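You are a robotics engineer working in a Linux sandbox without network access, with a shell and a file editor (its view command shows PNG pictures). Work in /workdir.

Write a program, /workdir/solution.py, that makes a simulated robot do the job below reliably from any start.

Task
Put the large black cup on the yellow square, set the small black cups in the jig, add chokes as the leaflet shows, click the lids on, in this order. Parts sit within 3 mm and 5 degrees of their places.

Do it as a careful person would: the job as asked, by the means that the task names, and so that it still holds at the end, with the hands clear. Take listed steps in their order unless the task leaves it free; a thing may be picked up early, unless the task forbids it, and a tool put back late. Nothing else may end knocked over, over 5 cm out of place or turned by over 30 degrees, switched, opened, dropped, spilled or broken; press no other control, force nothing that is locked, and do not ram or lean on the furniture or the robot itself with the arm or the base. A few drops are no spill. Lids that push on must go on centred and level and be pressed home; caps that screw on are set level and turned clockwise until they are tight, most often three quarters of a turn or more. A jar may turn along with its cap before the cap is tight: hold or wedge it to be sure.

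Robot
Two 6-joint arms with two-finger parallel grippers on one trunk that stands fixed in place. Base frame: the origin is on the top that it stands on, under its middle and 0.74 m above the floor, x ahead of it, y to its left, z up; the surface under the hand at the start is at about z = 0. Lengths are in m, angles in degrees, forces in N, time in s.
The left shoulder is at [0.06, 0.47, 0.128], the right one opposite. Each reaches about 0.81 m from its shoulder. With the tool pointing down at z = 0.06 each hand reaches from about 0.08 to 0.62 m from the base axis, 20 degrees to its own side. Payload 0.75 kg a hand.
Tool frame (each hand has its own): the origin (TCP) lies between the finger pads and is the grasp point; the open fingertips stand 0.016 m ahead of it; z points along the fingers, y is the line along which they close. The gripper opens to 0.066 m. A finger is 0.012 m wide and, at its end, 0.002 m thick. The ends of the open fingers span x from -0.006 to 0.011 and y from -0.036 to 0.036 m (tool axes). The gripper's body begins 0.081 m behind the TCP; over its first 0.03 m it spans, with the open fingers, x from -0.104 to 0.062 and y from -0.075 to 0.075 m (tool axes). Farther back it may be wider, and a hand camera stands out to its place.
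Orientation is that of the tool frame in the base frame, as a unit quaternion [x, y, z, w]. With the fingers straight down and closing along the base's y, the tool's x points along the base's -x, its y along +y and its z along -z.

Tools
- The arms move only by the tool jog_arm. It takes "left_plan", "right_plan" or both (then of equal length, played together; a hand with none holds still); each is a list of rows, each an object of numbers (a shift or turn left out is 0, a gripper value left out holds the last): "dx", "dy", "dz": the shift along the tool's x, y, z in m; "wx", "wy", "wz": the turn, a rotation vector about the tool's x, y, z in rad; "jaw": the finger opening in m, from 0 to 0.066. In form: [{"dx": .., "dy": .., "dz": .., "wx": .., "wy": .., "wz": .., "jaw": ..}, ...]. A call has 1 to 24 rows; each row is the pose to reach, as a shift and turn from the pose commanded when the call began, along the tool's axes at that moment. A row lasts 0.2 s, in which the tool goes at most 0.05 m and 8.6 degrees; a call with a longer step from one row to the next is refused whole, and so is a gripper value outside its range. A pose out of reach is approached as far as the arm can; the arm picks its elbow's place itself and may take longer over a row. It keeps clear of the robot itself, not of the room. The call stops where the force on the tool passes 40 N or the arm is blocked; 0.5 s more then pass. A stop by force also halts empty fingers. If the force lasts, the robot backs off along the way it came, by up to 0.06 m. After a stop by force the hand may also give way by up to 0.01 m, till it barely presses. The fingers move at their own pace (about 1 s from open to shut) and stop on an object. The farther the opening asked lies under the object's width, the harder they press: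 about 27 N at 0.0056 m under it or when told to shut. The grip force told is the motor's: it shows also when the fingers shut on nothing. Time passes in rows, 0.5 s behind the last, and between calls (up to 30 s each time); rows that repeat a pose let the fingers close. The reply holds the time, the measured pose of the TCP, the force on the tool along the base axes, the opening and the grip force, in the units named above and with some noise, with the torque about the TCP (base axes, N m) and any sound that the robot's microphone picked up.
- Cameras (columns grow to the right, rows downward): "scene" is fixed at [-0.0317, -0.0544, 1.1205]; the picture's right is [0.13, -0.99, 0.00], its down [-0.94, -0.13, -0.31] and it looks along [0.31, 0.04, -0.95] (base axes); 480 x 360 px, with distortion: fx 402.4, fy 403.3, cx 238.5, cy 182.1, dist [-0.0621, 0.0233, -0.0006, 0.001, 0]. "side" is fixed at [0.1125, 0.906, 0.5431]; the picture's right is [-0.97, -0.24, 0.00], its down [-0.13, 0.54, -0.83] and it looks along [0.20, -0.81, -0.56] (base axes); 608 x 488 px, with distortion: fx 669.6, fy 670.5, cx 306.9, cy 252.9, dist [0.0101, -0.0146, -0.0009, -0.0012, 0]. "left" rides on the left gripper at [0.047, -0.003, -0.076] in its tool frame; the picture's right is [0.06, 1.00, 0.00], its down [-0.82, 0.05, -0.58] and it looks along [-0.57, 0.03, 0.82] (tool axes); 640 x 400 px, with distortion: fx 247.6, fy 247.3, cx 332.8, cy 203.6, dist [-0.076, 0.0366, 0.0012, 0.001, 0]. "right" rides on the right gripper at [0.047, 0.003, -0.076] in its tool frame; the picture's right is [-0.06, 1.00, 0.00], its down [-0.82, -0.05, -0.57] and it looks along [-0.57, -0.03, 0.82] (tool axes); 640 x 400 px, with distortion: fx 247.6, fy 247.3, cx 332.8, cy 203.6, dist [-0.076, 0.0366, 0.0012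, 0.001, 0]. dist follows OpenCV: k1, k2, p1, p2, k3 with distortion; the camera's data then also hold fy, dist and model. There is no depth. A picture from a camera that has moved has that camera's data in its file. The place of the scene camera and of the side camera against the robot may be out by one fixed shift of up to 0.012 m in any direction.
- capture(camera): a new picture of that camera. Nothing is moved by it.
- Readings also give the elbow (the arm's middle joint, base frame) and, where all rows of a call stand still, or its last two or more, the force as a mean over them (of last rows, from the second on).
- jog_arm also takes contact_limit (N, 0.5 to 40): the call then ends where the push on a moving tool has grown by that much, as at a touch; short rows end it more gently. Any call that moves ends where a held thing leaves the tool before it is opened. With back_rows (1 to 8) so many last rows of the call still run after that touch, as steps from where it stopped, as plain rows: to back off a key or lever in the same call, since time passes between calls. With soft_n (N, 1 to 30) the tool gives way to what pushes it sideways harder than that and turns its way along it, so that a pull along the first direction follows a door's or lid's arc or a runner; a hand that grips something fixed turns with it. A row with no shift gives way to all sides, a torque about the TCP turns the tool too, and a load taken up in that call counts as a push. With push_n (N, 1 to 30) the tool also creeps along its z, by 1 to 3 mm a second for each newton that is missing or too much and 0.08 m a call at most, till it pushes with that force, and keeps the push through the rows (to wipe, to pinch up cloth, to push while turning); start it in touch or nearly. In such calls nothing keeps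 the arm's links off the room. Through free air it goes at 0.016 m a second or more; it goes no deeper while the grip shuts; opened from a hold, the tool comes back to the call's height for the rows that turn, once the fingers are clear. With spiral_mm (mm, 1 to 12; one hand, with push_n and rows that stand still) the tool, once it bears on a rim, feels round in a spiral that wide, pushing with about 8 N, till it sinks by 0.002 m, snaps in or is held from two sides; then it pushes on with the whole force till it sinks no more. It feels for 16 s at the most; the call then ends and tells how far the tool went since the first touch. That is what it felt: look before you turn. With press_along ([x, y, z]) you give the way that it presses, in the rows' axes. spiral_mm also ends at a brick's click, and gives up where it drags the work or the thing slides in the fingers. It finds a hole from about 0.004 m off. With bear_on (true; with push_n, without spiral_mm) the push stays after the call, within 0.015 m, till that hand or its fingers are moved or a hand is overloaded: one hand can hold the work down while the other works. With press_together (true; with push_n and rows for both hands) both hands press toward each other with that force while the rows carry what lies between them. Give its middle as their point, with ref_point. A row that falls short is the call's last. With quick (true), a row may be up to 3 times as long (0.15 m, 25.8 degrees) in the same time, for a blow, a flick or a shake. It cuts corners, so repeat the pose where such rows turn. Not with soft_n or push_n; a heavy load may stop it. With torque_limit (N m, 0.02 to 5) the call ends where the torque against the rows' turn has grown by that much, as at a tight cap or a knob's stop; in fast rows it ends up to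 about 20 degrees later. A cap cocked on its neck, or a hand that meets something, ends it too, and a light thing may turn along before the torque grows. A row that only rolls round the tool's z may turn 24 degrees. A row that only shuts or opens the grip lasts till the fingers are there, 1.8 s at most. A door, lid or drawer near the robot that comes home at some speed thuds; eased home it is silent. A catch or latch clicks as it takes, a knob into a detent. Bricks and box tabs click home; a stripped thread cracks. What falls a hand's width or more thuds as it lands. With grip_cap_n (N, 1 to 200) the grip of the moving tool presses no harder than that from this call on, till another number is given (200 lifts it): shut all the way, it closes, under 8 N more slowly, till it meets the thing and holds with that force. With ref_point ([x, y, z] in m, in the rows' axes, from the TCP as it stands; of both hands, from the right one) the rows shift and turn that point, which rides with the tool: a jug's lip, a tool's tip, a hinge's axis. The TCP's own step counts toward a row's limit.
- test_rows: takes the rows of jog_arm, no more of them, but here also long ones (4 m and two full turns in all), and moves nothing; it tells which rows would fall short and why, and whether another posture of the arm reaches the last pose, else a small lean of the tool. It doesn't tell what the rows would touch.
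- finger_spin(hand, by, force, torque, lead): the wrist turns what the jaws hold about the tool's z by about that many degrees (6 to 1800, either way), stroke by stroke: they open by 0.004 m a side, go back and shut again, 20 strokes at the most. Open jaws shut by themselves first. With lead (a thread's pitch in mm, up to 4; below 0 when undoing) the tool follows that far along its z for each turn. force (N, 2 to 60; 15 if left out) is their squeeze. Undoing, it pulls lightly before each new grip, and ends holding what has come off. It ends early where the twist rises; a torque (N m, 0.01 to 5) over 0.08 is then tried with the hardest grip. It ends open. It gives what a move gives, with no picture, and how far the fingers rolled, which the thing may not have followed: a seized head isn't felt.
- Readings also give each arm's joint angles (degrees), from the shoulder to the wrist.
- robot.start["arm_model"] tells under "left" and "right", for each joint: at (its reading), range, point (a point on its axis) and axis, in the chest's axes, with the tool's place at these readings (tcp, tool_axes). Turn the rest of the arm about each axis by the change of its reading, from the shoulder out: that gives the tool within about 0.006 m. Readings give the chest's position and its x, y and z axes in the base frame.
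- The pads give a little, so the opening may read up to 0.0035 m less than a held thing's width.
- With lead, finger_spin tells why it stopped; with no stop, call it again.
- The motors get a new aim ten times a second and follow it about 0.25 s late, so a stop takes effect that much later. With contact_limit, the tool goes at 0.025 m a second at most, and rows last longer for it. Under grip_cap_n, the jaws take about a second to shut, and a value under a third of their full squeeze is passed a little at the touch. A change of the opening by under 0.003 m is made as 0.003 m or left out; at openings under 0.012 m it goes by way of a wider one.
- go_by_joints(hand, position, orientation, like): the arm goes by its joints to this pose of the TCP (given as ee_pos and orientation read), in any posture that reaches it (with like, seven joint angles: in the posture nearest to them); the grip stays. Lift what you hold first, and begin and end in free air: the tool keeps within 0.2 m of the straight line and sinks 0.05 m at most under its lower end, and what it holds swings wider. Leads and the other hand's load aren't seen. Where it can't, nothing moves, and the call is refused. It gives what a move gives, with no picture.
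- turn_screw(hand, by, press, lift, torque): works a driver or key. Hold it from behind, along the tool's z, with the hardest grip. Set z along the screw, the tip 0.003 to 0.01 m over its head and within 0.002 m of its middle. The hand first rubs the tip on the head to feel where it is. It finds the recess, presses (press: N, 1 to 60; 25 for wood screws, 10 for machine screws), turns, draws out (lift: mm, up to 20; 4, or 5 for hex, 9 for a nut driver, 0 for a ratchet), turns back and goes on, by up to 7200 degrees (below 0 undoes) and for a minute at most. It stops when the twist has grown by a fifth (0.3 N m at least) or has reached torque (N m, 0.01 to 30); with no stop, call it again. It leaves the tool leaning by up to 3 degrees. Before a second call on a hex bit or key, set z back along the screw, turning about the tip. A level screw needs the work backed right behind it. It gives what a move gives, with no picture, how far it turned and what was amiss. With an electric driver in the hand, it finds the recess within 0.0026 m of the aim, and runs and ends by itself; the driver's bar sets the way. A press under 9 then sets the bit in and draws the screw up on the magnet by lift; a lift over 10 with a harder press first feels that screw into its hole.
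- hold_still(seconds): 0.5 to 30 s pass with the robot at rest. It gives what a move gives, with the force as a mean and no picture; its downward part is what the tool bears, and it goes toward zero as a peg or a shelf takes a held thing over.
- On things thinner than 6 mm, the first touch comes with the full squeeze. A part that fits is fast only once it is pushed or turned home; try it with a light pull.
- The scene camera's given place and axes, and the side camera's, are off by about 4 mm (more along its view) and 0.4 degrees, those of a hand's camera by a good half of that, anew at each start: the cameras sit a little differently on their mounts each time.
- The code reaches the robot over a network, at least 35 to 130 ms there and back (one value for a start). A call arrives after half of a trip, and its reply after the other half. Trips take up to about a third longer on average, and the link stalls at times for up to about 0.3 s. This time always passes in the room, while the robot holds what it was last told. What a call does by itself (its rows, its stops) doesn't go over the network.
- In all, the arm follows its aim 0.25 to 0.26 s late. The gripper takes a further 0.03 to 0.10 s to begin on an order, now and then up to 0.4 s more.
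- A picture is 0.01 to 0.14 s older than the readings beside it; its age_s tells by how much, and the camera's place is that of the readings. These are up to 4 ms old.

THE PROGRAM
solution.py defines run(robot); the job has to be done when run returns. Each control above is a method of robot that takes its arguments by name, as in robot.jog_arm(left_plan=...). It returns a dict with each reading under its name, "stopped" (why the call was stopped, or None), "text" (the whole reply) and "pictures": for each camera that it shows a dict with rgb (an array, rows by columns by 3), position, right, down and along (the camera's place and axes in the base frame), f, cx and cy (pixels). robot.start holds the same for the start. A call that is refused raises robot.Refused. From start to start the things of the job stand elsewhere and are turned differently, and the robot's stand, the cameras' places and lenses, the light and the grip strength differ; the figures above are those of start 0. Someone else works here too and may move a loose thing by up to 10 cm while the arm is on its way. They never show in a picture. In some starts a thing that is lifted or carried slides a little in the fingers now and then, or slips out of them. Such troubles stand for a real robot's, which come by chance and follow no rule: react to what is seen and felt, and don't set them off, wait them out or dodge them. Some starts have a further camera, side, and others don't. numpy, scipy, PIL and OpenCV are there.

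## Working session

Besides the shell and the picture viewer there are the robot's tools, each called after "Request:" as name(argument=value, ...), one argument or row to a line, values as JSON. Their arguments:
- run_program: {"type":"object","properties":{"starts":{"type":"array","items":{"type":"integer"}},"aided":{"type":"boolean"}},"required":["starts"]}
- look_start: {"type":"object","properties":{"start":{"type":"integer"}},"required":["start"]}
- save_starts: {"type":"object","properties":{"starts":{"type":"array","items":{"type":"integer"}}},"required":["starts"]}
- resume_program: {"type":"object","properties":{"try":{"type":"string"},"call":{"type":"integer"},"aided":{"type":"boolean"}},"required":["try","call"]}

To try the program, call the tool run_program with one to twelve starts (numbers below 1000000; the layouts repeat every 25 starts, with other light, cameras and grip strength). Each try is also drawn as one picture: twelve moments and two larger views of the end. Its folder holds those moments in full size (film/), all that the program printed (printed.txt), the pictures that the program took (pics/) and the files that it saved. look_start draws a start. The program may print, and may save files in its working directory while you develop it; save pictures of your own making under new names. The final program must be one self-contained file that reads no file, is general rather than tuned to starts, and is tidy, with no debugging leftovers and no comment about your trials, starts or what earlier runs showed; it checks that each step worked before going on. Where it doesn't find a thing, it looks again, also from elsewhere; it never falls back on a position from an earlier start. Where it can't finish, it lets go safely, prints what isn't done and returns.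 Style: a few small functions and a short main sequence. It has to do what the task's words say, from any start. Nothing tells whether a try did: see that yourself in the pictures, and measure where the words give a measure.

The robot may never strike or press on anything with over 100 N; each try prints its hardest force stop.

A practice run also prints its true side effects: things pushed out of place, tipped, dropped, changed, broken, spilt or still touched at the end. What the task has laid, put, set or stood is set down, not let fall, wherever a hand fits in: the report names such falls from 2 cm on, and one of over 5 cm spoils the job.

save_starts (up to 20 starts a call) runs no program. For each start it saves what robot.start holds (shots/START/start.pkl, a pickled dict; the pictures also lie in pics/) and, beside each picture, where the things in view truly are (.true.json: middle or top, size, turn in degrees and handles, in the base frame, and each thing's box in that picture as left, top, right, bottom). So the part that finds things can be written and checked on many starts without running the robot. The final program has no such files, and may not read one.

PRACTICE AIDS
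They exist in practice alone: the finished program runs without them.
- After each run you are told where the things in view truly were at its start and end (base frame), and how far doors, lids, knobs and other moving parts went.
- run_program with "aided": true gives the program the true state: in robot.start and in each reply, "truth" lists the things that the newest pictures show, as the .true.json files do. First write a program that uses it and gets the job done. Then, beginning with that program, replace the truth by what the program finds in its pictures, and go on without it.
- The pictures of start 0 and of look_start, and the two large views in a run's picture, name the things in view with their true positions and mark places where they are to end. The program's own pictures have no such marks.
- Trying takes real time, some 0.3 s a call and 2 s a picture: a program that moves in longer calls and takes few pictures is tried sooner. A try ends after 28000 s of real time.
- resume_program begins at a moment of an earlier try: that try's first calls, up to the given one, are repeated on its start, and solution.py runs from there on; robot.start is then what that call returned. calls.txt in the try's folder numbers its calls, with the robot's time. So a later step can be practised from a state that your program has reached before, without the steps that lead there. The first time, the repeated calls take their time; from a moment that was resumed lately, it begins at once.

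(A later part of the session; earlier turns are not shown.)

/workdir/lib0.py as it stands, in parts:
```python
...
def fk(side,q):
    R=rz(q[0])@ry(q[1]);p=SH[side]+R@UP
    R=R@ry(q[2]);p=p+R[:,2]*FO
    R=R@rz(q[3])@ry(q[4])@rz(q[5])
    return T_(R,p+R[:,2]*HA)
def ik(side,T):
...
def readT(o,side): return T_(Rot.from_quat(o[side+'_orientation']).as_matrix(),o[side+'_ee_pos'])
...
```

```bash
cd /workdir; cat > t8.py <<'E'
from lib0 import *
L=pickle.load(open('runs/005_start10/log.pkl','rb'))
for g in L[:42]:
    o=g['o'];q=np.array(o['left_joint angles'])[[0,1,3,4,5,6]]*[-1,1,1,-1,1,-1];T=readT(o,'left')
    print(np.round(np.degrees(ik('left',g['cmd']))-q,2),q,np.round(np.degrees(ik('left',T))-q,2),np.round((fk('left',np.radians(q))-T)[:3,3]*1000,1),o['chest position'],o['chest axes'][0][1:])
E
python t8.py | sed 's/  */ /g'
```

```text
[ 0.17 -0.77 -0.8 0.2 -0.21 0.03] [-65.9 32.2 67.9 2.3 62. -6.5] [-0.04 -0.01 -0.09 -0.01 0.05 -0.06] [ 0.3 0.4 -0.6] [-0.0001, -0.0001, 0.128] [0.0, 0.0]
[ 0.27 -0.97 -0.5 0.2 -0.21 0.13] [-65.8 32.2 67.8 2.5 62.2 -6.4] [-0.06 -0. 0.02 0.07 0.03 -0.16] [ 0.4 -0. 0.2] [-0.0001, -0.0001, 0.128] [0.0, 0.0]
[ 0.27 -1.17 -0.3 0.1 -0.21 0.13] [-65.6 32.2 67.8 2.8 62.4 -6.2] [-0.03 -0. 0.04 0.05 -0.09 -0.07] [0.1 0.2 0.1] [-0.0001, -0.0001, 0.128] [0.0, 0.0]
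[ 0.17 -1.37 -0.4 0.3 0.09 0.03] [-65.3 32.2 68.1 2.8 62.3 -5.9] [ 0.02 0.02 -0.09 -0.1 0.06 -0.03] [ 0. 0.2 -0.3] [-0.0001, -0.0001, 0.128] [0.0, 0.0]
[ 0.17 -1.57 -0.2 0.3 -0.11 0.13] [-65.1 32.2 68.1 3. 62.7 -5.8] [-0.02 -0.07 0.07 -0.03 -0.05 0.05] [ 0.3 0. -0.3] [-0.0001, -0.0001, 0.128] [0.0, 0.0]
[ 0.17 -1.77 -0.2 0.3 -0.31 0.13] [-64.9 32.2 68.3 3.2 63.1 -5.6] [-0.04 -0.03 0.1 0.01 -0.12 -0.05] [0.4 0.2 0.2] [-0.0001, -0.0001, 0.128] [0.0, 0.0]
[ 0.17 -1.97 -0.1 0.4 -0.21 0.23] [-64.7 32.2 68.4 3.3 63.2 -5.5] [ 0. 0.01 -0.1 -0.14 0. 0.06] [ 0.2 0.6 -0.5] [-0.0001, -0.0001, 0.128] [0.0, 0.0]
[ 0.27 -2.17 -0.1 0.2 -0.11 0.33] [-64.6 32.2 68.6 3.7 63.3 -5.4] [-0. -0.1 0.13 -0.06 -0.09 -0.01] [ 0.3 -0.1 -0.3] [-0.0001, -0.0001, 0.128] [0.0, 0.0]
[ 0.07 -1.87 -0.3 -0.1 -0.41 0.13] [-64.6 32.1 68.6 3.8 63.4 -5.4] [-0.01 -0. 0.1 -0.05 -0.1 -0.04] [ 0.3 -0. 0.5] [-0.0001, -0.0001, 0.128] [0.0, 0.0]
[-0.13 -1.67 -0.5 -0.2 -0.41 -0.07] [-64.6 32.1 68.6 3.7 63.2 -5.4] [-0.05 0.05 -0.02 0.13 0.09 -0.11] [ 0.2 -0.1 0.4] [-0.0001, -0.0001, 0.128] [0.0, 0.0]
[-0.33 -1.47 -0.7 0. -0.21 -0.27] [-64.6 32.1 68.6 3.3 62.8 -5.4] [-0.02 -0.03 0.05 -0.01 -0. -0.02] [ 0.3 -0.1 0. ] [-0.0001, -0.0001, 0.128] [0.0, 0.0]
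[-0.23 -1.27 -0.9 -0.2 -0.41 -0.27] [-64.9 32.1 68.6 3.3 62.8 -5.6] [ 0.04 -0.04 0.02 -0.04 -0.03 0.01] [-0.3 -0.1 -0.3] [-0.0001, -0.0001, 0.128] [0.0, 0.0]
[-0.43 -1.07 -1. 0. -0.01 -0.47] [-64.9 32.1 68.5 2.9 62.2 -5.6] [-0.03 0.02 -0.03 0.1 0.05 -0.09] [-0. -0. 0.1] [-0.0001, -0.0001, 0.128] [0.0, 0.0]
[-0.23 -0.87 -1. -0.2 -0.21 -0.37] [-65.3 32.1 68.3 2.9 62.2 -5.9] [ 0.04 -0.02 0.07 0.07 -0.04 -0.05] [-0.5 -0.4 0.2] [-0.0001, -0.0001, 0.128] [0.0, 0.0]
[-0.33 -0.67 -1. 0. -0.11 -0.47] [-65.4 32.1 68.1 2.5 61.9 -6. ] [-0.02 -0.04 0.08 0.07 -0.09 -0.14] [-0.1 -0. 0. ] [-0.0001, -0.0001, 0.128] [0.0, 0.0]
[-0.23 -0.77 -0.6 -0.1 -0.41 -0.47] [-65.7 32.4 67.5 2.4 62. -6.2] [ 0.01 0.02 -0.05 0.13 -0.06 -0.13] [-0.6 0.2 -0.1] [-0.0001, -0.0001, 0.128] [0.0, 0.0]
[-0.33 -0.77 -0.7 -0.2 -0.51 -0.67] [-65.8 32.6 67.4 2.3 61.9 -6.2] [-0.05 -0.06 0.1 0.11 -0.09 -0.26] [ 0.2 -0. -0.1] [-0.0001, -0.0001, 0.128] [0.0, 0.0]
[-0.33 -0.67 -0.8 -0.2 0.09 -0.17] [-66. 32.7 67.3 2.1 61.1 -6.9] [-0.07 -0.08 0.04 0.05 -0.05 -0.16] [ 0.5 0.2 -0.6] [-0.0001, -0.0001, 0.128] [0.0, 0.0]
[-0.13 -0.67 -0.8 -0.4 -0.21 0.03] [-66.4 32.9 67.1 2.1 61.2 -7.3] [-0.04 -0.06 0.06 0.11 -0.09 -0.15] [ 0. 0.1 -0.3] [-0.0001, -0.0001, 0.128] [0.0, 0.0]
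[-0.23 -0.67 -0.9 -0.5 -0.31 -0.17] [-66.5 33.1 67. 2. 61.1 -7.3] [-0.02 0.01 -0.1 -0.03 0.12 -0.05] [ 0.3 0.1 -0.4] [-0.0001, -0.0001, 0.128] [0.0, 0.0]
[-0.43 -0.57 -1. 0. -0.41 -0.37] [-66.5 33.2 66.9 1.3 61. -7.3] [-0. -0.07 0.07 -0.06 -0.09 -0.05] [ 0.2 0.1 -0.4] [-0.0001, -0.0001, 0.128] [0.0, 0.0]
[-0.23 -0.77 -0.7 -0.2 -0.61 -0.27] [-66.9 33.6 66.4 1.3 61. -7.6] [-0.02 -0.03 -0.12 -0.05 0.09 -0. ] [ 0.2 0.3 -0.9] [-0.0001, -0.0001, 0.128] [0.0, 0.0]
[-0.23 -0.87 -0.5 -0.2 -0.21 -0.37] [-67.1 33.9 66. 1.1 60.4 -7.7] [-0.04 -0.03 -0.04 0.06 0. -0.2 ] [ 0.1 0.2 -0.6] [-0.0001, -0.0001, 0.128] [0.0, 0.0]
[-0.23 -0.67 -0.7 -0.2 -0.21 -0.37] [-67.3 33.9 66. 0.9 60.2 -7.9] [-0.07 -0.11 0.09 0.11 -0.16 -0.13] [ 0.3 0.3 -0.7] [-0.0001, -0.0001, 0.128] [0.0, 0.0]
[ 0.07 -0.87 -0.5 0.1 -0.21 -0.17] [-67.4 33.9 66. 0.8 60.4 -7.9] [ 0.07 -0.09 0.07 -0.06 -0.08 0.11] [-0.5 -0.2 -0.6] [-0.0001, -0.0001, 0.128] [0.0, 0.0]
[ 0.17 -1.07 -0.3 0.3 -0.11 -0.07] [-67.3 33.9 66. 0.8 60.5 -7.8] [-0.02 -0.04 -0.04 -0.04 0.03 0.01] [ 0.3 0.2 -0.6] [-0.0001, -0.0001, 0.128] [0.0, 0.0]
[ 0.27 -1.27 -0.3 0.2 0.09 0.13] [-67.2 33.9 66.2 1.1 60.5 -7.8] [ 0.03 -0. -0.02 -0.09 -0.02 0.07] [-0.1 0.1 -0.1] [-0.0001, -0.0001, 0.128] [0.0, 0.0]
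[ 0.27 -1.47 -0.1 0.1 0.09 0.13] [-67. 33.9 66.2 1.4 60.7 -7.6] [-0.04 -0.08 0.15 -0.07 -0.19 -0.01] [ 0.6 0.3 -0.1] [-0.0001, -0.0001, 0.128] [0.0, 0.0]
[ 0.27 -1.67 -0.2 0. -0.11 0.23] [-66.8 33.9 66.5 1.7 61.1 -7.5] [-0.04 -0.03 -0.03 -0.05 -0.06 -0.07] [ 0.4 0.5 -0.6] [-0.0001, -0.0001, 0.128] [0.0, 0.0]
[ 0.17 -1.77 -0.5 0.2 0.19 0.13] [-66.5 33.8 67. 1.7 61. -7.2] [-0.01 0.07 -0.07 -0. -0.03 -0.11] [-0.1 0.4 0.2] [-0.0001, -0.0001, 0.128] [0.0, 0.0]
[ 0.37 -1.97 -0.3 -0.1 -0.11 0.33] [-66.5 33.8 67. 2.2 61.5 -7.2] [-0.01 0.04 -0.05 0.1 0.07 -0.11] [-0.2 -0.1 0.1] [-0.0001, -0.0001, 0.128] [0.0, 0.0]
[ 0.27 -1.87 -0.4 0. 0.09 0.33] [-66.2 33.5 67.3 2.3 61.5 -7. ] [ 0.03 -0.05 0.11 -0.12 -0.18 -0.04] [ 0. 0.2 -0. ] [-0.0001, -0.0001, 0.128] [0.0, 0.0]
[ 0.17 -1.97 -0.2 0.2 0.09 0.33] [-65.9 33.4 67.3 2.3 61.7 -6.8] [ 0. 0.02 0.03 -0.06 -0.05 -0.13] [0.1 0.1 0.4] [-0.0001, -0.0001, 0.128] [0.0, 0.0]
[ 0.27 -2.07 -0.2 0.1 -0.01 0.03] [-65.8 33.3 67.5 2.6 62. -6.3] [-0.02 -0.11 0.08 -0.07 -0.11 -0.14] [ 0.4 0.2 -0.7] [-0.0001, -0.0001, 0.128] [0.0, 0.0]
[ 0.27 -1.87 -0.5 0.3 0.19 -0.07] [-65.6 32.9 68. 2.6 62. -6. ] [ 0.05 -0.01 -0.03 -0.04 0.03 -0.07] [-0.4 -0.1 -0.3] [-0.0001, -0.0001, 0.128] [0.0, 0.0]
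[ 0.07 -1.87 -0.4 0.5 -0.11 -0.17] [-65.2 32.7 68.1 2.6 62.5 -5.7] [ 0. 0.04 0.04 -0.07 -0.03 0. ] [ 0.2 -0. 0.6] [-0.0001, -0.0001, 0.128] [0.0, 0.0]
[ 0.07 -1.97 -0.4 0.4 0.19 -0.07] [-65. 32.6 68.3 2.9 62.4 -5.6] [-0.02 0.06 -0.12 -0.08 0.05 -0.02] [ 0.2 0.5 -0.1] [-0.0001, -0.0001, 0.128] [0.0, 0.0]
[ 0.27 -2.07 -0.3 0.2 -0.21 0.13] [-65. 32.5 68.4 3.3 63. -5.6] [-0.01 0.02 -0.08 -0.02 0.03 -0.05] [ 0.1 0.3 -0.3] [-0.0001, -0.0001, 0.128] [0.0, 0.0]
[ 0.17 -2.07 -0.1 0.4 -0.01 0.13] [-64.7 32.3 68.4 3.3 63. -5.4] [ 0.04 0.05 -0.06 0.03 -0.03 -0.01] [-0.5 0.1 0.1] [-0.0001, -0.0001, 0.128] [0.0, 0.0]
[ 0.27 -2.17 -0.1 0.1 -0.11 0.23] [-64.6 32.2 68.6 3.8 63.3 -5.3] [-0.01 -0.07 0.03 0.01 -0.07 -0.11] [-0. 0.1 -0.6] [-0.0001, -0.0001, 0.128] [0.0, 0.0]
[-0.03 -0.27 -1.6 -0.3 0.19 -0.27] [-67.5 33.5 66.9 1. 59.8 -8. ] [ 0.02 0.06 -0.09 -0.09 0.1 -0.01] [0.1 0.1 0.2] [-0.0001, -0.0001, 0.128] [0.0, 0.0]
[-0.03 -2.07 -0.3 0.3 0.19 0.33] [-64.3 32.1 68.8 3.6 63. -5.4] [-0.03 -0.11 0.08 0.06 -0.1 -0.12] [ 0.1 0.1 -0.7] [-0.0001, -0.0001, 0.128] [0.0, 0.0]
```

```bash
cd /workdir; mkdir -p src; cat > src/a_geom.py <<'E'
"""Pot four chokes: large cup on its square, then cups, chokes and lids into the jig."""
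import cv2
import numpy as np
from scipy.optimize import least_squares
from scipy.spatial.transform import Rotation

# ---------------------------------------------------------------- geometry

SHOULDER = {"left": np.array([0.06, 0.47, 0.128]), "right": np.array([0.06, -0.47, 0.128])}
UPPER_ARM, FOREARM, HAND = 0.30585, 0.3, 0.1998
RAD = np.pi / 180


def frame(rot=np.eye(3), at=(0, 0, 0)):
    pose = np.eye(4)
    pose[:3, :3], pose[:3, 3] = rot, at
    return pose


def shift(x=0.0, y=0.0, z=0.0):
    return frame(at=(x, y, z))


def turn(axis, angle):
    pose, (i, j) = np.eye(4), {"x": (1, 2), "y": (2, 0), "z": (0, 1)}[axis]
    pose[i, i] = pose[j, j] = np.cos(angle)
    pose[j, i], pose[i, j] = np.sin(angle), -np.sin(angle)
    return pose


def inv(pose):
    return frame(pose[:3, :3].T, -pose[:3, :3].T @ pose[:3, 3])


def apply(pose, points):
    return np.asarray(points) @ pose[:3, :3].T + pose[:3, 3]


def twist(six):
    """The pose of a shift and a rotation vector."""
    return frame(cv2.Rodrigues(np.array(six[3:], float))[0], six[:3])


def untwist(pose):
    return np.r_[pose[:3, 3], Rotation.from_matrix(pose[:3, :3]).as_rotvec()]


def circle(radius, z, count=48):
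    angle = np.arange(count) * 2 * np.pi / count
    return np.c_[radius * np.cos(angle), radius * np.sin(angle), np.full(count, z)]


def links(side, q):
    """Frames at the shoulder, the elbow, the wrist and the tool for six joint angles."""
    shoulder = frame(at=SHOULDER[side]) @ turn("z", q[0]) @ turn("y", q[1])
    elbow = shoulder @ shift(z=UPPER_ARM) @ turn("y", q[2])
    wrist = elbow @ shift(z=FOREARM) @ turn("z", q[3]) @ turn("y", q[4])
    return shoulder, elbow, wrist, wrist @ turn("z", q[5]) @ shift(z=HAND)


def forward(side, q):
    return links(side, q)[3]


def joints(side, pose):
    """Joint angles for a tool pose, elbow up; out of reach the arm comes out straight."""
    wrist = pose[:3, 3] - HAND * pose[:3, 2] - SHOULDER[side]
    far = np.linalg.norm(wrist)
    bend = np.arccos(np.clip((far**2 - UPPER_ARM**2 - FOREARM**2) / (2 * UPPER_ARM * FOREARM), -1, 1))
    lean = np.arccos(wrist[2] / far) - np.arctan2(FOREARM * np.sin(bend), UPPER_ARM + FOREARM * np.cos(bend))
    waist = np.arctan2(wrist[1], wrist[0])
    m = (turn("z", waist) @ turn("y", lean + bend))[:3, :3].T @ pose[:3, :3]
    return np.array([waist, lean, bend, np.arctan2(m[1, 2], m[0, 2]), np.arccos(np.clip(m[2, 2], -1, 1)),
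                     np.arctan2(m[2, 1], -m[2, 0])])


def facing(yaw, tilt=0.0):
    """Fingers down, camera looking toward yaw, the tips tilted that way about the closing axis."""
    return turn("z", yaw) @ turn("y", np.pi - tilt)

E
cat > src/b_arm.py <<'E'

# ---------------------------------------------------------------- arms

class Trouble(Exception):
    """A step did not work; the caller may look again and retry."""


def gravity(q):
    """How hard gravity turns each joint, on a scale where 1 is the arm stretched out level."""
    pitch = q[1] + q[2]
    hand = np.sin(pitch + q[4] * np.cos(q[3]))
    outer = 0.8 * np.sin(pitch) + 0.2 * hand
    return np.array([0, 0.55 * np.sin(q[1]) + 0.45 * outer, outer, 0, hand, 0])


class Arm:
    """One arm. It learns its joints' sag and friction, and leads its aim by that much."""

    def __init__(self, robot, side):
        self.robot, self.side = robot, side
        self.offset = np.zeros(6)                       # true joint angle less its reading
        self.lead = RAD * np.array([[0, 0, 0, 0, 0, 0],                       # constant,
                                    [0, -1.5, -0.7, 0, -0.1, 0],              # times gravity,
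                                    [0.22, 0.62, 0.42, 0.22, 0.18, 0.22]]).T  # times direction
        self.doubt = np.tile(np.diag([0.1, 0.4, 0.12])**2 * RAD**2, (6, 1, 1))
        self.way = np.zeros(6)
        self.aim = None                                 # commanded joints; None where unknown
        self.read(robot.start)
        self.mount = inv(self.pose) @ camera_pose(robot.start["pictures"][side])
        self.given_mount = self.mount

    def read(self, reply):
        self.reply = reply
        rot = Rotation.from_quat(reply[self.side + "_orientation"]).as_matrix()
        self.reading = joints(self.side, frame(rot, reply[self.side + "_ee_pos"]))
        self.width = reply[self.side + "_width"]

    @property
    def q(self):
        return self.reading + self.offset

    @property
    def pose(self):
        return forward(self.side, self.q)

    def lead_terms(self, q, way):
        return np.c_[np.ones(6), gravity(q), way]

    def led(self, q, way):
        return q - self.offset + (self.lead * self.lead_terms(q, way)).sum(1)

    def fix_aim(self):
        """Rows count from the commanded pose, so make that pose known by an absolute move on the spot."""
        self.aim, self.way = self.led(self.q, np.zeros(6)), np.zeros(6)
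        pose = forward(self.side, self.aim)
        try:
            self.read(self.robot.go_by_joints(hand=self.side, position=pose[:3, 3].tolist(),
                                              orientation=Rotation.from_matrix(pose[:3, :3]).as_quat().tolist()))
        except self.robot.Refused as why:
            note("fix_aim refused", why)  #D

    def send(self, aims, jaw=None):
        """Play joint aims as rows; a stopped call raises Trouble."""
        for first in range(0, len(aims), 24):
            back = inv(forward(self.side, self.aim))
            rows = [dict(zip(("dx", "dy", "dz", "wx", "wy", "wz"), untwist(back @ forward(self.side, aim)).tolist()),
                         **({} if jaw is None else {"jaw": jaw})) for aim in aims[first:first + 24]]
            self.read(self.robot.jog_arm(**{self.side + "_plan": rows}))
            self.aim = aims[first:first + 24][-1]
            record("jog", self)  #D
            if self.reply["stopped"]:
                self.fix_aim()
                raise Trouble(f"the {self.side} arm stopped: {self.reply['stopped']}")

    def follow(self, poses, jaw=None, learn=True):
        """Go through tool poses, one a row."""
        if self.aim is None:
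            self.fix_aim()
        last, aims = self.q, []
        for pose in poses:
            q = joints(self.side, pose)
            moving = abs(q - last) > 0.04 * RAD
            self.way = np.where(moving, np.sign(q - last), self.way)
            last = np.where(moving, q, last)
            aims.append(np.where(moving, self.led(q, self.way), aims[-1] if aims else self.aim))
        asked = aims[-1] != self.aim
        self.send(aims + aims[-1:], jaw)
        if learn:
            terms = self.lead_terms(q, self.way)
            for j in np.flatnonzero(asked):
                self.doubt[j, 0, 0] += (0.05 * RAD)**2
                self.doubt[j, 2, 2] += (0.02 * RAD)**2
                spread = self.doubt[j] @ terms[j]
                gain = spread / (terms[j] @ spread + (0.12 * RAD)**2)
                self.lead[j] += gain * np.clip(last[j] - self.q[j], -RAD, RAD)
                self.doubt[j] -= np.outer(gain, spread)

    def glide(self, goal, step=0.03, jaw=None):
        """Go straight to a tool pose, easing in and out."""
        start = self.pose
        move = untwist(inv(start) @ goal)
        count = int(np.ceil(1.57 * max(np.linalg.norm(move[:3]) / step, np.linalg.norm(move[3:]) / (6 * RAD), 0.1)))
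        self.follow([start @ twist(move * part) for part in 0.5 - 0.5 * np.cos(np.pi * np.arange(1, count + 1) / count)], jaw)

    def grip(self, jaw):
        self.send([self.aim] * 3, jaw)

    def look(self):
        picture = self.robot.capture(camera=self.side)["pictures"][self.side]
        view = View(picture)
        view.reading = self.reading = joints(self.side, camera_pose(picture) @ inv(self.given_mount))
        view.pose = self.pose @ self.mount
        record("look", self, view)  #D
        return view

E
cat > src/c_view.py <<'E'

# ---------------------------------------------------------------- pictures

def camera_pose(picture):
    axes = np.array([picture["right"], picture["down"], picture["along"]]).T
    return frame(Rotation.from_matrix(axes).as_matrix(), picture["position"])


class View:
    """A white-balanced picture with its lens and its pose."""

    def __init__(self, picture):
        self.picture, self.pose = picture, camera_pose(picture)
        self.focal = np.array([picture["f"], picture.get("fy", picture["f"])])
        self.middle = np.array([picture["cx"], picture["cy"]])
        self.dist = np.array(picture.get("dist", np.zeros(5)), float)
        rgb = picture["rgb"].astype(np.float32)
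        grey = rgb.mean(2)
        plain = (grey > 55) & (grey < 190) & (np.ptp(rgb, axis=2) < 0.3 * grey)
        self.rgb = rgb / np.median(rgb[plain] / grey[plain, None], 0)
        self.grey = self.rgb.mean(2)

    def pixels(self, points):
        """Where points of the base frame show in the picture."""
        local = (np.asarray(points) - self.pose[:3, 3]) @ self.pose[:3, :3]
        x, y = np.moveaxis(np.clip(local[..., :2] / np.maximum(local[..., 2:], 1e-3), -3, 3), -1, 0)
        k1, k2, p1, p2, k3 = self.dist
        r2 = x * x + y * y
        grow = 1 + r2 * (k1 + r2 * (k2 + r2 * k3))
        return self.middle + self.focal * np.stack([x * grow + 2 * p1 * x * y + p2 * (r2 + 2 * x * x),
                                                    y * grow + 2 * p2 * x * y + p1 * (r2 + 2 * y * y)], -1)

    def on_plane(self, pixels, z):
        """The points at height z that show at these pixels."""
        flat = ((np.reshape(pixels, (-1, 1, 2)) - self.middle) / self.focal).astype(float)
        flat = cv2.undistortPoints(flat, np.eye(3), self.dist)[:, 0]
        rays = np.c_[flat, np.ones(len(flat))] @ self.pose[:3, :3].T
        return self.pose[:3, 3] + rays * (z - self.pose[2, 3]) / np.minimum(rays[:, 2:], -1e-3)

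    def tint(self, colour):
        r, g, b = np.moveaxis(self.rgb, 2, 0)
        if colour == "yellow":
            return np.minimum(r, g) - b
        main, one, other = {"red": (r, g, b), "green": (g, r, b), "blue": (b, r, g)}[colour]
        return main - np.maximum(one, other)


def sample(image, pixels):
    """The image's values at pixels; NaN outside it."""
    grid = pixels.reshape(-1, pixels.shape[-2], 2).astype(np.float32)
    values = cv2.remap(image, grid, None, cv2.INTER_LINEAR, borderMode=cv2.BORDER_CONSTANT, borderValue=np.nan)
    return values.reshape(pixels.shape[:-1])


def find_edges(image, pixels, normals, reach, least):
    """Along each normal, the place where the image falls most, and whether it falls by at least so much."""
    steps = np.arange(-reach - 2, reach + 2.01, 0.5)
    profile = sample(image, pixels[:, None] + steps[:, None] * normals[:, None])
    fall = np.nan_to_num(profile[:, :-4] - profile[:, 4:])
    best = np.argmax(fall[:, 1:-1], 1) + 1
    before, peak, after = (fall[np.arange(len(fall)), best + k] for k in (-1, 0, 1))
    along = steps[best + 2] + np.clip(0.25 * (before - after) / np.minimum(before - 2 * peak + after, -1e-6), -0.5, 0.5)
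    return pixels + along[:, None] * normals, (peak > least) & (peak >= before) & (peak >= after)


def edge_normals(view, points, along, outward):
    """Pixels of points on an edge, and the edge's normals there, pointing to the outward side."""
    pixels = view.pixels(points)
    tangent = view.pixels(points + 1e-4 * along) - pixels
    normals = tangent[:, ::-1] * (1, -1) / (np.linalg.norm(tangent, axis=1, keepdims=True) + 1e-12)
    return pixels, normals * np.sign(((view.pixels(points + 1e-4 * outward) - pixels) * normals).sum(1))[:, None]


def fit_pose(view, guess, measure, doubt, reaches):
    """Move a model until its edges lie on the picture's.

    measure(pose, reach) gives model points, the edge pixels found for them and the normals;
    doubt is how far the guess may be off, by shift and turn. Returns the pose and the edges that agree.
    """
    doubt, move = np.asarray(doubt, float), np.zeros(6)
    for reach in reaches:
        points, found, normals = measure(guess @ twist(move * doubt), reach)

        def misses(trial):
            return ((view.pixels(apply(guess @ twist(trial * doubt), points)) - found) * normals).sum(1)
        for _ in range(4):
            miss = misses(move)
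            slope = np.array([misses(move + 1e-3 * unit) - miss for unit in np.eye(6)]).T / 1e-3
            weight = 1 / (1 + (miss / (0.15 + 0.15 * reach))**2)
            move -= np.linalg.solve(slope.T * weight @ slope + np.eye(6), slope.T * weight @ miss + move)
    good = abs(misses(move)) < 1.0
    return guess @ twist(move * doubt), (points[good], found[good], normals[good])


# ---------------------------------------------------------------- the jig

COLOURS = ("red", "blue", "green", "yellow")
PLATE_TOP, NEST_PITCH = 0.006, 0.09
BAND_RADIUS, NEST_RADIUS, NEST_HEIGHT = 0.041, 0.0326, 0.0113


class Jig:
    """The jig's pose (origin on the plate) and its nests by colour, in its own frame."""

    def __init__(self, pose, nests):
        self.pose, self.nests = pose, nests

    def nest(self, colour, pose=None):
        return (self.pose if pose is None else pose) @ frame(at=self.nests[colour])

    def fit(self, view, doubt, reaches):
        """The jig's pose as this view shows it, from the edges of the coloured bands."""
        tints = {colour: view.tint(colour) for colour in COLOURS}
        radial = circle(1, 0, 64)

        def measure(pose, reach):
            eye, edges = apply(inv(pose), view.pose[:3, 3]), []
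            for colour, middle in self.nests.items():
                for radius, sign in ((BAND_RADIUS, 1), (NEST_RADIUS, -1))[:1 + (reach < 4)]:
                    points = middle + radius * radial
                    pixels, normals = edge_normals(view, apply(pose, points), np.cross((0, 0, 1), radial) @ pose[:3, :3].T,
                                                   sign * radial @ pose[:3, :3].T)
                    found, ok = find_edges(tints[colour], pixels, normals, reach, 12)
                    over = points + (eye - points) * NEST_HEIGHT / eye[2] - middle
                    ok &= np.linalg.norm(over[:, :2], axis=1) > NEST_RADIUS + (0.003 if sign > 0 else 0.001)
                    ok &= sample(view.grey, found + 3 * normals) > 65
                    edges.append((points[ok], found[ok], normals[ok]))
            return [np.concatenate(column) for column in zip(*edges)]
        return fit_pose(view, self.pose, measure, doubt, reaches)

    def aim_view(self, view):
        """Turn a view's pose so that the bands fall roughly where the picture has them."""
        slides = np.mgrid[-60:61:3, -60:61:3].reshape(2, -1).T
        score = 0
        for colour in COLOURS:
            band = view.pixels(apply(self.nest(colour), circle(BAND_RADIUS - 0.003, 0, 24)))
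            tint = cv2.GaussianBlur(np.clip(view.tint(colour), 0, 40), (0, 0), 2)
            score = score + np.nan_to_num(sample(tint, band + slides[:, None])).sum(1)
        middle = self.pose[:3, 3]
        seen = view.on_plane(view.pixels(middle) + slides[np.argmax(score)], middle[2])[0]
        eye = view.pose[:3, 3]
        view.pose[:3, :3] = Rotation.align_vectors([middle - eye], [seen - eye])[0].as_matrix() @ view.pose[:3, :3]


def calibrate(arms, jig, sightings):
    """Fit joint offsets, camera mounts and the jig's pose to the band edges in the hands' pictures."""
    doubt = np.r_[[0.01, 0.01, 0.0005, RAD],
                  np.tile(np.r_[RAD * np.array([0.7, 0.7, 0.7, 2, 2, 3]), [0.002] * 3, [0.3 * RAD] * 3], 2)]
    rough = jig.pose

    def misses(scaled):
        x = scaled * doubt
        jig.pose = rough @ shift(*x[:3]) @ turn("z", x[3])
        for arm, own in zip(arms, x[4:].reshape(2, 12)):
            arm.offset, arm.mount = own[:6], arm.given_mount @ twist(own[6:])
        out = [scaled]
        for arm, view, (points, found, normals) in sightings:
            view.pose = forward(arm.side, view.reading + arm.offset) @ arm.mount
            out.append(0.3 * ((view.pixels(apply(jig.pose, points)) - found) * normals).sum(1))
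        return np.concatenate(out)
    left = misses(least_squares(misses, np.zeros(len(doubt))).x)[len(doubt):] / 0.3
    return np.sqrt(np.mean(left**2))

E
cat > src/z_debug.py <<'E'

import pickle as _pk, time as _time
np.set_printoptions(precision=4, suppress=True, linewidth=170)
LOG = []
def note(*a): print(*a, flush=True)
def record(kind, arm, view=None, **kw):
    e = dict(kind=kind, side=arm.side, reading=arm.reading.copy(), aim=None if arm.aim is None else arm.aim.copy(), offset=arm.offset.copy(), mount=arm.mount.copy(), way=arm.way.copy(),
             reply={k: v for k, v in arm.reply.items() if k not in ('pictures', 'arm_model')}, **kw)
    if view is not None:
        e['pic'] = {k: v for k, v in view.picture.items() if k != 'rgb'}; e['pose'] = view.pose.copy(); e['png'] = cv2.imencode('.png', view.picture['rgb'])[1].tobytes()
    LOG.append(e)
def tag(t, **kw): LOG[-1].update(tag=t, **kw)
def dump(): _pk.dump(LOG, open('log.pkl', 'wb'))
def mm(v): return np.round(np.asarray(v) * 1000, 1)
def deg(v): return np.round(np.degrees(v), 2)
E
cat > e3.py <<'E'
def park(a):
    sg=1 if a.side=='left' else -1
    a.glide(shift(0.30,sg*0.5,0.26)@facing(0),0.045)
def calib(robot,arms,jy):
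    jig=Jig(shift(0.30,jy,PLATE_TOP),{c:np.array([x,y,0])*NEST_PITCH/2 for c,(x,y) in {'red':(1,1),'blue':(1,-1),'yellow':(-1,1),'green':(-1,-1)}.items()})
    S=[]
    for a in arms:
        sg=1 if a.side=='left' else -1
        for yaw,tilt,h,roll in [(-20,10,.20,0),(10,25,.24,0),(20,5,.27,10),(-50,35,.18,0),(-60,15,.18,-10),(-110,25,.2,0),(-130,10,.24,10),(-70,10,.3,0)]:
            R=facing(sg*yaw*RAD,tilt*RAD)@turn('x',sg*roll*RAD)
            v=R[:3,:3]@[-np.sin(.27),0,np.cos(.27)]
            T=frame(at=jig.pose[:3,3]+v*h/v[2])@R@shift(-0.047,0,0.076)
            q=joints(a.side,T)
            if q[2]<0.45 or T[2,3]<0.125: note('skip',yaw,T[:3,3],deg(q)); continue
            a.glide(T,0.045);v=a.look();jig.aim_view(v)
            p,E=jig.fit(v,[.02]*3+[.1]*3,(10,6,4,3,2));S.append((a,v,E));note(a.side,len(E[0]),T[:3,3],deg(q),deg(q-a.q))
        park(a)
    t=_time.time();r=calibrate(arms,jig,S)
    note('rms',r,'jig',mm(jig.pose[:3,3]),deg(untwist(jig.pose)[5]),_time.time()-t)
    for a in arms: note(a.side,deg(a.offset),mm(a.mount[:3,3]),'\n',deg(a.lead.T))
    return jig
E
cat > e3run.py <<'E'
def run(robot):
    tr=robot.start['truth'];sq=[t for t in tr if t['name']=='yellow square'][0]['top']
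    arms=[Arm(robot,s) for s in SHOULDER]
    for a in arms: park(a)
    jig=calib(robot,arms,sq[1]+0.33)
    for a,cs in zip(arms,[('blue','yellow'),('red','green')]):
      for c in cs:
        n=jig.nest(c);d=n[:3,3]-SHOULDER[a.side];yaw=np.arctan2(d[1],d[0]);tilt=(20 if np.hypot(*d[:2])>0.53 else 5)*RAD
        T=n@shift(z=0.1)@facing(yaw,tilt)
        a.glide(T,0.045);note(a.side,c,'arrive',mm((a.pose-T)[:3,3]))
        for k in range(3):
            a.send([a.aim]);note('  still',mm((a.pose-T)[:3,3]))
        for z in [0.07]*5+[0.067,0.064,0.061,0.058,0.055,0.052,0.049,0.046]:
            T=n@shift(z=z)@facing(yaw,tilt)
            a.glide(T,0.015);note('  z',z,mm((a.pose-T)[:3,3]),deg(a.q-joints(a.side,T)),a.way)
        v=a.look();p,E=jig.fit(v,[.002]*3+[.005]*3,(6,4,3,2));note('  jig',len(E[0]),mm((jig.nest(c,p)-n)[:3,3]),deg(untwist(p)[3:]))
        a.glide(n@shift(z=0.1)@facing(yaw,tilt))
      note(deg(a.lead.T));park(a)
    dump()
E
cat src/a_geom.py src/b_arm.py src/c_view.py src/z_debug.py e3.py e3run.py > solution.py; python -c "import solution"
```

```text
(no output)
```

Request:
run_program(
  starts=[5],
  aided=true,
)

```text
start 5: the program ran to its end; ended at 164 s after 112 calls; force stops 0; side effects: none; picture: runs/006_start5/film.png
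truly, at the start (base frame, m): large black cup middle [0.577, -0.092, 0.063], turned 96.0 degrees; yellow square top [0.396, -0.33, 0.0], turned -90.0 degrees; small black cup middle [0.025, 0.247, 0.018], turned -46.0 degrees; red choke middle [0.336, 0.317, 0.011], turned -41.0 degrees; small black cup middle [0.15, -0.005, 0.018], turned 79.0 degrees; blue choke middle [0.394, 0.414, 0.011], turned 100.0 degrees; small black cup middle [0.312, 0.194, 0.018], turned -89.0 degrees; yellow choke middle [0.311, 0.472, 0.011], turned -178.0 degrees; small black cup middle [0.43, 0.174, 0.018], turned -30.0 degrees; green choke middle [0.105, 0.141, 0.011], turned -94.0 degrees; cream lid middle [0.225, -0.183, 0.012], turned -80.0 degrees; cream lid middle [0.305, -0.169, 0.012], turned 4.0 degrees; cream lid middle [0.128, -0.192, 0.012], turned -161.0 degrees; cream lid middle [0.488, -0.227, 0.012], turned 151.0 degrees; leaflet middle [0.607, 0.254, 0.133], turned -83.0 degrees
truly, at the end (base frame, m): large black cup middle [0.577, -0.092, 0.063], turned 96.0 degrees; yellow square top [0.396, -0.33, 0.0], turned -90.0 degrees; small black cup middle [0.025, 0.247, 0.018], turned -46.0 degrees; red choke middle [0.336, 0.317, 0.011], turned -41.0 degrees; small black cup middle [0.15, -0.005, 0.018], turned 79.0 degrees; blue choke middle [0.394, 0.414, 0.011], turned 100.0 degrees; small black cup middle [0.312, 0.194, 0.018], turned -89.0 degrees; yellow choke middle [0.311, 0.472, 0.011], turned -178.0 degrees; small black cup middle [0.43, 0.174, 0.018], turned -30.0 degrees; green choke middle [0.105, 0.141, 0.011], turned -94.0 degrees; cream lid middle [0.225, -0.183, 0.012], turned -80.0 degrees; cream lid middle [0.305, -0.169, 0.012], turned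 4.0 degrees; cream lid middle [0.128, -0.192, 0.012], turned -161.0 degrees; cream lid middle [0.488, -0.227, 0.012], turned 151.0 degrees; masking tape middle [0.606, -0.42, 0.013], turned -90.0 degrees; leaflet middle [0.607, 0.254, 0.133], turned -83.0 degrees
0.03] [ 1. -1. -1. -1.  1. -1.]
  z 0.07 [-1.  -1.2 -2.4] [ 0.06  0.02  0.36 -0.08 -0.04  0.06] [ 1. -1.  1.  1. -1. -1.]
  z 0.07 [-1.1  0.7 -0.2] [ 0.05 -0.03  0.11  0.28 -0.17 -0.14] [-1. -1. -1.  1. -1. -1.]
  z 0.07 [0.4 1.2 3.2] [ 0.01 -0.06 -0.48  0.04  0.3  -0.08] [-1. -1. -1. -1.  1.  1.]
  z 0.067 [0.4 0.1 1.8] [ 0.   -0.23  0.11 -0.12 -0.16 -0.04] [-1.  1.  1. -1. -1.  1.]
  z 0.064 [0.5 0.2 0.6] [ 0.   -0.12  0.15 -0.12 -0.31 -0.05] [-1.  1.  1.  1. -1.  1.]
  z 0.061 [-1.2 -1.7 -3.7] [ 0.02  0.22  0.18 -0.01  0.3   0.14] [-1.  1.  1.  1. -1.  1.]
  z 0.058 [-0.1  0.  -0.7] [-0.    0.04  0.05  0.06 -0.07  0.02] [-1. -1.  1.  1. -1. -1.]
  z 0.055 [0.4 0.4 0.9] [ 0.01  0.04 -0.25 -0.12  0.17  0.05] [-1.  1.  1. -1. -1. -1.]
  z 0.052 [0.4 0.2 1.8] [-0.01 -0.15 -0.05 -0.05  0.01 -0.02] [-1.  1.  1.  1. -1. -1.]
  z 0.049 [0.8 0.6 1. ] [-0.03  0.01 -0.16 -0.03 -0.04 -0.06] [-1.  1.  1.  1. -1. -1.]
  z 0.046 [-0.1  0.3 -0.4] [-0.05 -0.06  0.23  0.26 -0.36 -0.06] [-1.  1.  1.  1. -1.  1.]
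  jig 86 [ 0.  -0.4 -0.2] [-0.04  0.11  0.32]
right green arrive [-0.5  0.1  1.2]
  still [-0.7  0.   1.2]
  still [-0.8 -0.1  1.2]
  still [-0.9 -0.1  1.3]
  z 0.07 [-1.   0.9  0.9] [ 0.11 -0.1  -0.01  0.12 -0.07  0.03] [ 1.  1.  1. -1. -1. -1.]
  z 0.07 [-0.5 -0.1 -1.2] [ 0.12  0.18 -0.05 -0.18  0.13 -0.  ] [-1.  1.  1. -1.  1. -1.]
  z 0.07 [-0.3 -0.7 -0.7] [-0.    0.08 -0.   -0.    0.21 -0.1 ] [-1. -1.  1.  1. -1. -1.]
  z 0.07 [-0.5 -1.2 -0.5] [ 0.02  0.07 -0.03 -0.05  0.41  0.1 ] [-1. -1.  1.  1. -1.  1.]
  z 0.07 [0.4 0.4 1.1] [-0.05 -0.15  0.03  0.07 -0.15 -0.11] [-1. -1.  1.  1. -1. -1.]
  z 0.067 [0.2 0.7 1.3] [-0.04 -0.22  0.11  0.12 -0.32 -0.13] [ 1.  1.  1. -1. -1.  1.]
  z 0.064 [0.4 1.2 0. ] [-0.04 -0.04  0.09  0.13 -0.48 -0.15] [ 1.  1.  1. -1. -1.  1.]
  z 0.061 [-0.4 -0.5  0.2] [ 0.02  0.06 -0.15  0.01  0.39 -0.04] [ 1.  1.  1. -1. -1.  1.]
  z 0.058 [-0.2 -0.1 -0.2] [ 0.01  0.16 -0.24  0.01  0.37 -0.06] [ 1.  1.  1. -1. -1.  1.]
  z 0.055 [-0.3 -0.4  0.5] [ 0.01  0.05 -0.2   0.02  0.45 -0.07] [ 1.  1.  1. -1. -1.  1.]
  z 0.052 [-0.2 -0.  -0.1] [ 0.02  0.16 -0.26  0.02  0.4  -0.07] [ 1.  1.  1. -1. -1.  1.]
  z 0.049 [ 0.  -0.8 -0.9] [ 0.04  0.04  0.13 -0.22 -0.01  0.04] [ 1.  1.  1. -1. -1.  1.]
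  z 0.046 [-0.2  0.1 -0.1] [ 0.01 -0.06  0.14  0.06 -0.2  -0.03] [ 1.  1.  1.  1. -1.  1.]
  jig 201 [ 0.1 -0.2  0.3] [0.01 0.23 0.31]
[[ 0.03 -0.31  0.15 -0.03 -0.1   0.09]
 [ 0.   -1.12 -0.96  0.   -0.36  0.  ]
 [ 0.27  0.67  0.36  0.1   0.08  0.33]]
```

```bash
cd /workdir; head -68 runs/006_start5/printed.txt | sed 's/  */ /g'
```

```text
left 243 [0.2664 0.0122 0.1393] [-68.71 36.29 61.07 7.72 76.12 -50.14] [-0.09 -0.3 0.07 -0.18 -0.11 0.03]
left 284 [ 0.1719 -0.0226 0.197 ] [-86.75 43.18 41.65 25.05 97.54 -93.94] [ 0.17 -0.13 0.56 0.19 -0.39 -0.39]
left 297 [0.242 0.017 0.2055] [-70.13 30.1 58.19 5. 81.71 -89.98] [-0.19 -0.45 0.33 0.27 -0.26 -0.17]
left 290 [0.2126 0.1042 0.1507] [-74.16 2.56 110.84 23.35 36.32 -39.35] [-0.09 0.32 -0.23 0.44 0.11 -0.52]
left 238 [0.2596 0.0253 0.1259] [-70.98 29.85 75.09 14.24 62.93 -17.45] [ 0.19 0.01 -0.03 0.25 -0.19 0.04]
left 275 [0.3328 0.0901 0.157 ] [-44.89 25.78 76.8 -24.38 68.22 72.44] [ 0.29 -0.16 0.19 -0.59 -0.02 0.38]
skip -130 [0.3607 0.0225 0.1805] [-51.79 66.44 0. -13.66 120.76 72.81]
left 302 [0.2715 0.0784 0.2393] [-60.93 21.42 64.12 -1.58 84.59 9.09] [-0.01 -0.23 0.2 -0.05 -0.11 -0.19]
right 234 [ 0.2664 -0.0122 0.1393] [68.71 36.29 61.07 -7.72 76.12 50.14] [ 0.01 -0.07 -0.21 0.09 0.05 -0.24]
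right 285 [0.1719 0.0226 0.197 ] [ 86.75 43.18 41.65 -25.05 97.54 93.94] [-0.1 0.31 -0.53 -0.29 0.34 -0.08]
right 300 [ 0.242 -0.017 0.2055] [70.13 30.1 58.19 -5. 81.71 89.98] [-0. -0.46 0.3 -0.18 0.02 0.1 ]
right 280 [ 0.2126 -0.1042 0.1507] [ 74.16 2.56 110.84 -23.35 36.32 39.35] [-0.29 0.06 0.27 0.85 -0.65 -0.78]
right 230 [ 0.2596 -0.0253 0.1259] [ 70.98 29.85 75.09 -14.24 62.93 17.45] [-0.02 0.03 -0.03 -0.16 -0.05 -0.23]
right 230 [ 0.3328 -0.0901 0.157 ] [ 44.89 25.78 76.8 24.38 68.22 -72.44] [-0.1 0.13 -0.07 0.5 -0.19 0.01]
skip -130 [ 0.3607 -0.0225 0.1805] [ 51.79 66.44 0. 13.66 120.76 -72.81]
right 288 [ 0.2715 -0.0784 0.2393] [60.93 21.42 64.12 1.58 84.59 -9.09] [-0.27 0.07 -0.2 0.28 -0.01 0.06]
rms 0.2518214793504281 jig [294.8 -0.2 6. ] 0.33 0.2381579875946045
left [ 0.76 -0.08 -0.01 -1.13 1.05 3.51] [ 47.1 -3. -72.5] 
 [[-0.01 -0.03 -0.13 -0.04 0. -0.09]
 [ 0. -1.7 -0.55 0. -0.14 0. ]
 [ 0.36 0.62 0.58 0.21 0.19 0.38]]
right [ 0.63 0.03 0.48 -1.11 -1.14 3.78] [ 48.4 4. -77.7] 
 [[ 0.02 -0.33 0.19 0. -0.04 0.01]
 [ 0. -1.12 -0.92 0. -0.17 0. ]
 [ 0.23 0.55 0.49 0.11 0.15 0.27]]
left blue arrive [0.2 0.6 3.1]
 still [-0.2 0.3 3.2]
 still [-0.2 0.2 3.3]
 still [-0.2 0.1 3.3]
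 z 0.07 [-0.8 -0.2 0.5] [ 0.02 -0.2 0.3 -0.34 -0.31 0.01] [ 1. 1. 1. -1. -1. -1.]
 z 0.07 [-0.1 1.2 -0.7] [ 0.01 -0.07 0.21 0.14 0.07 -0.1 ] [ 1. 1. -1. 1. 1. -1.]
 z 0.07 [-0.1 -0.8 1.7] [-0.01 -0. -0.31 -0.14 0.22 0.07] [ 1. 1. -1. -1. -1. 1.]
 z 0.07 [ 0.6 0.5 -0.2] [ 0.01 -0.05 0.14 0.23 -0.13 -0.39] [ 1. 1. 1. 1. -1. -1.]
 z 0.07 [ 0.3 -0. 0.2] [ 0.03 0.18 -0.42 -0. 0.48 -0.27] [ 1. 1. -1. -1. 1. 1.]
 z 0.067 [ 0.4 -0.3 -0.8] [ 0.08 -0.02 0.24 -0.22 -0.47 0.28] [ 1. 1. 1. -1. -1. 1.]
 z 0.064 [-0.8 0.6 0.6] [ 0.02 -0.12 0.05 -0.19 0.24 0.2 ] [-1. 1. 1. 1. -1. -1.]
 z 0.061 [-1.1 0.7 -1. ] [-0.04 0.14 -0.16 -0.07 0.52 0.03] [-1. 1. 1. 1. -1. -1.]
 z 0.058 [-0.4 -0.5 1.3] [-0.16 -0.02 -0.22 0.36 0.26 -0.23] [-1. 1. 1. 1. -1. -1.]
 z 0.055 [-0.7 -0.7 0.6] [-0.15 -0.02 -0.08 0.21 0.03 -0.01] [ 1. 1. 1. -1. -1. 1.]
 z 0.052 [-0.5 -0.6 0.7] [-0.12 -0.13 0.14 0.17 -0.23 0.02] [ 1. 1. 1. -1. -1. 1.]
 z 0.049 [0.4 0.3 0.4] [ 0.01 -0.19 0.32 0.15 -0.36 0.05] [ 1. 1. 1. -1. -1. 1.]
 z 0.046 [0.1 0.4 0. ] [ 0.05 0.03 -0.11 -0.08 0.25 -0.28] [ 1. 1. -1. -1. -1. -1.]
 jig 82 [0.5 0.2 0.4] [-0. 0.02 0.39]
left yellow arrive [ 0. -1.2 0.6]
 still [-0.2 -0.9 0.6]
 still [-0.3 -0.8 0.6]
 still [-0.4 -0.8 0.6]
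 z 0.07 [-0.6 -0.8 -0.3] [ 0.01 0.04 0. -0.3 -0.14 -0.1 ] [-1. 1. 1. 1. -1. -1.]
 z 0.07 [-0.5 1.4 -0.5] [-0. 0.02 0.05 0.06 0.36 0. ] [-1. -1. 1. 1. 1. 1.]
 z 0.07 [-0.5 -0.5 0.6] [-0.08 -0.02 -0.08 -0.04 0.04 0.13] [-1. -1. -1. -1. -1. 1.]
 z 0.07 [-0.2 -1.5 1.6] [-0.11 -0.06 -0.21 0.03 -0.04 -0.19] [ 1. -1. 1. -1. -1. -1.]
 z 0.07 [ 0.3 0.4 -0.9] [ 0.07 -0. 0.2 -0.03 -0.25 0.01] [ 1. 1. 1. -1. 1. 1.]
 z 0.067 [-0.9 -0.3 -0.1] [-0.12 0.06 -0.08 0.01 0.12 0.05] [-1. 1. 1. -1. -1. 1.]
 z 0.064 [ 0.1 -0.4 -1.5] [-0.03 0.1 0.17 0.07 -0.41 -0.16] [ 1. 1. 1. -1. -1. -1.]
 z 0.061 [ 0.1 -0.2 0.4] [-0.04 0.02 -0.12 0.1 0.1 -0.17] [ 1. 1. 1. -1. -1. 1.]
 z 0.058 [0.2 0.1 0.1] [ 0.02 0.06 -0.12 0.01 0.17 0.01] [ 1. 1. 1. -1. -1. 1.]
 z 0.055 [-0.1 0.5 0.3] [-0.02 -0.09 0.1 0.1 0.01 -0.08] [ 1. 1. 1. -1. -1. 1.]
 z 0.052 [ 0.5 -0.2 0.5] [ 0.01 0.04 -0.17 0.1 0.14 -0.06] [ 1. 1. 1. -1. -1. 1.]
 z 0.049 [ 0.7 -0.1 0.6] [ 0.03 0.03 -0.17 0.11 0.15 -0.05] [ 1. 1. 1. -1. -1. 1.]
 z 0.046 [ 0.5 0.2 -0.3] [ 0.02 0.04 0.01 0.11 -0.03 -0.07] [ 1. 1. 1. -1. -1. 1.]
 jig 224 [ 0.3 -0. 0.1] [-0.05 -0.01 0.35]
[[ 0.11 -0.11 -0.01 -0.22 -0.13 0.27]
 [ 0. -1.58 -0.57 0. -0.48 0. ]
 [ 0.39 0.7 0.42 0.15 -0. 0.32]]
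right red arrive [ 0.6 -1. 2.1]
 still [ 0.7 -0.6 1.8]
 still [ 0.7 -0.5 1.9]
 still [ 0.8 -0.3 1.9]
```

```bash
cd /workdir; cat >> e3.py <<'E'
def radial(a,p): d=np.asarray(p)[:2]-SHOULDER[a.side][:2];return np.arctan2(d[1],d[0])
def snap(a,t):
    v=a.look();tag(t);return v
def state(a,T,t=''):
    r=a.reply;s=a.side
    note(t,'at',mm(a.pose[:3,3]),'err',mm((a.pose-T)[:3,3]),'F',r.get(s+'_mean force'),'w',a.width,r[s+'_grasp_force'],[(k,v) for k,v in r.items() if 'sound' in k or 'hear' in k])
def tpick(a,p,z,tilt,name,jaw=0.066,shut=0.0):
    R=facing(radial(a,p),tilt)@shift(-0.004,0,-0.016)
    T=lambda z:shift(p[0],p[1],z)@R
    a.glide(shift(z=max(0,0.11-a.pose[2,3]))@a.pose)
    a.glide(T(0.10),jaw=jaw);snap(a,name+' high');a.glide(T(z+0.04));snap(a,name+' mid');a.glide(T(z+0.02),0.01);snap(a,name+' low');a.glide(T(z),0.01);a.glide(T(z));state(a,T(z),'pre');snap(a,name+' pre')
    a.grip(shut);state(a,T(z),'shut');snap(a,name+' shut');a.glide(T(0.1),0.02);state(a,T(0.1),'up');snap(a,name+' up')
def tplace(a,n,z0,z1,tilt,name,dz=0.002,other=None):
    R=facing(radial(a,n[:3,3]),tilt)@shift(-0.004,0,-0.016)
    T=lambda z:shift(n[0,3],n[1,3],z)@R
    a.glide(T(0.1));snap(a,name+' over');a.glide(T(z0+0.015));snap(a,name+' hover');a.glide(T(z0));a.glide(T(z0));snap(a,name+' near')
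    if other: snap(other,name+' side')
    for z in np.arange(z0,z1,-dz):
        a.follow([T(z)],learn=False);state(a,T(z),name)
    snap(a,name+' down')
    if other: snap(other,name+' side down')
    return T
E
cat > e4run.py <<'E'
def run(robot):
  try:
    tr=robot.start['truth'];sq=[t for t in tr if t['name']=='yellow square'][0]['top']
    arms=L,R=[Arm(robot,s) for s in SHOULDER]
    for a in arms: park(a)
    jig=calib(robot,arms,sq[1]+0.33)
    n=jig.nest('yellow')
    R.glide(shift(0.25,-0.17,0.2)@facing(90*RAD,30*RAD));R.glide(shift(0.25,-0.07,0.1)@facing(90*RAD,45*RAD))
    tpick(L,(0.312,0.194),0.02,5*RAD,'cup')
    T=tplace(L,n,0.045,0.016,5*RAD,'cup',other=R)
    L.grip(0.066);L.glide(T(0.1),0.01);snap(L,'cup left');note([t for t in robot.capture(camera='left')['truth'] if t['name']=='small black cup'])
    tpick(L,(0.336,0.317),0.016,5*RAD,'choke')
    T=tplace(L,n,0.066,0.034,5*RAD,'choke',other=R)
    L.grip(0.055);state(L,T(0.04),'open');L.glide(T(0.1),0.01);snap(L,'choke left');note([t for t in robot.capture(camera='left')['truth'] if t['name']=='red choke'])
    park(L);R.glide(shift(0.25,-0.17,0.2)@facing(90*RAD,30*RAD))
    tpick(R,(0.225,-0.183),0.012,10*RAD,'lid',jaw=0.04)
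    L.glide(shift(0.25,0.27,0.2)@facing(-90*RAD,30*RAD));L.glide(shift(0.255,0.13,0.06)@facing(-90*RAD,50*RAD))
    R.glide(shift(0.255,0.04,0.15)@facing(70*RAD,10*RAD));snap(L,'lid under')
    T=tplace(R,n,0.062,0.0,10*RAD,'lid',dz=0.003,other=L)
    note(R.reply['text'])
    R.glide(T(0.045),0.01);R.grip(0.04);R.glide(T(0.1),0.01);snap(R,'lid left');snap(L,'lid left side');note([t for t in robot.capture(camera='right')['truth'] if t['name']=='cream lid'])
  finally: dump()
E
cat src/a_geom.py src/b_arm.py src/c_view.py src/z_debug.py e3.py e4run.py > solution.py; python -c "import solution"
```

```text
(no output)
```

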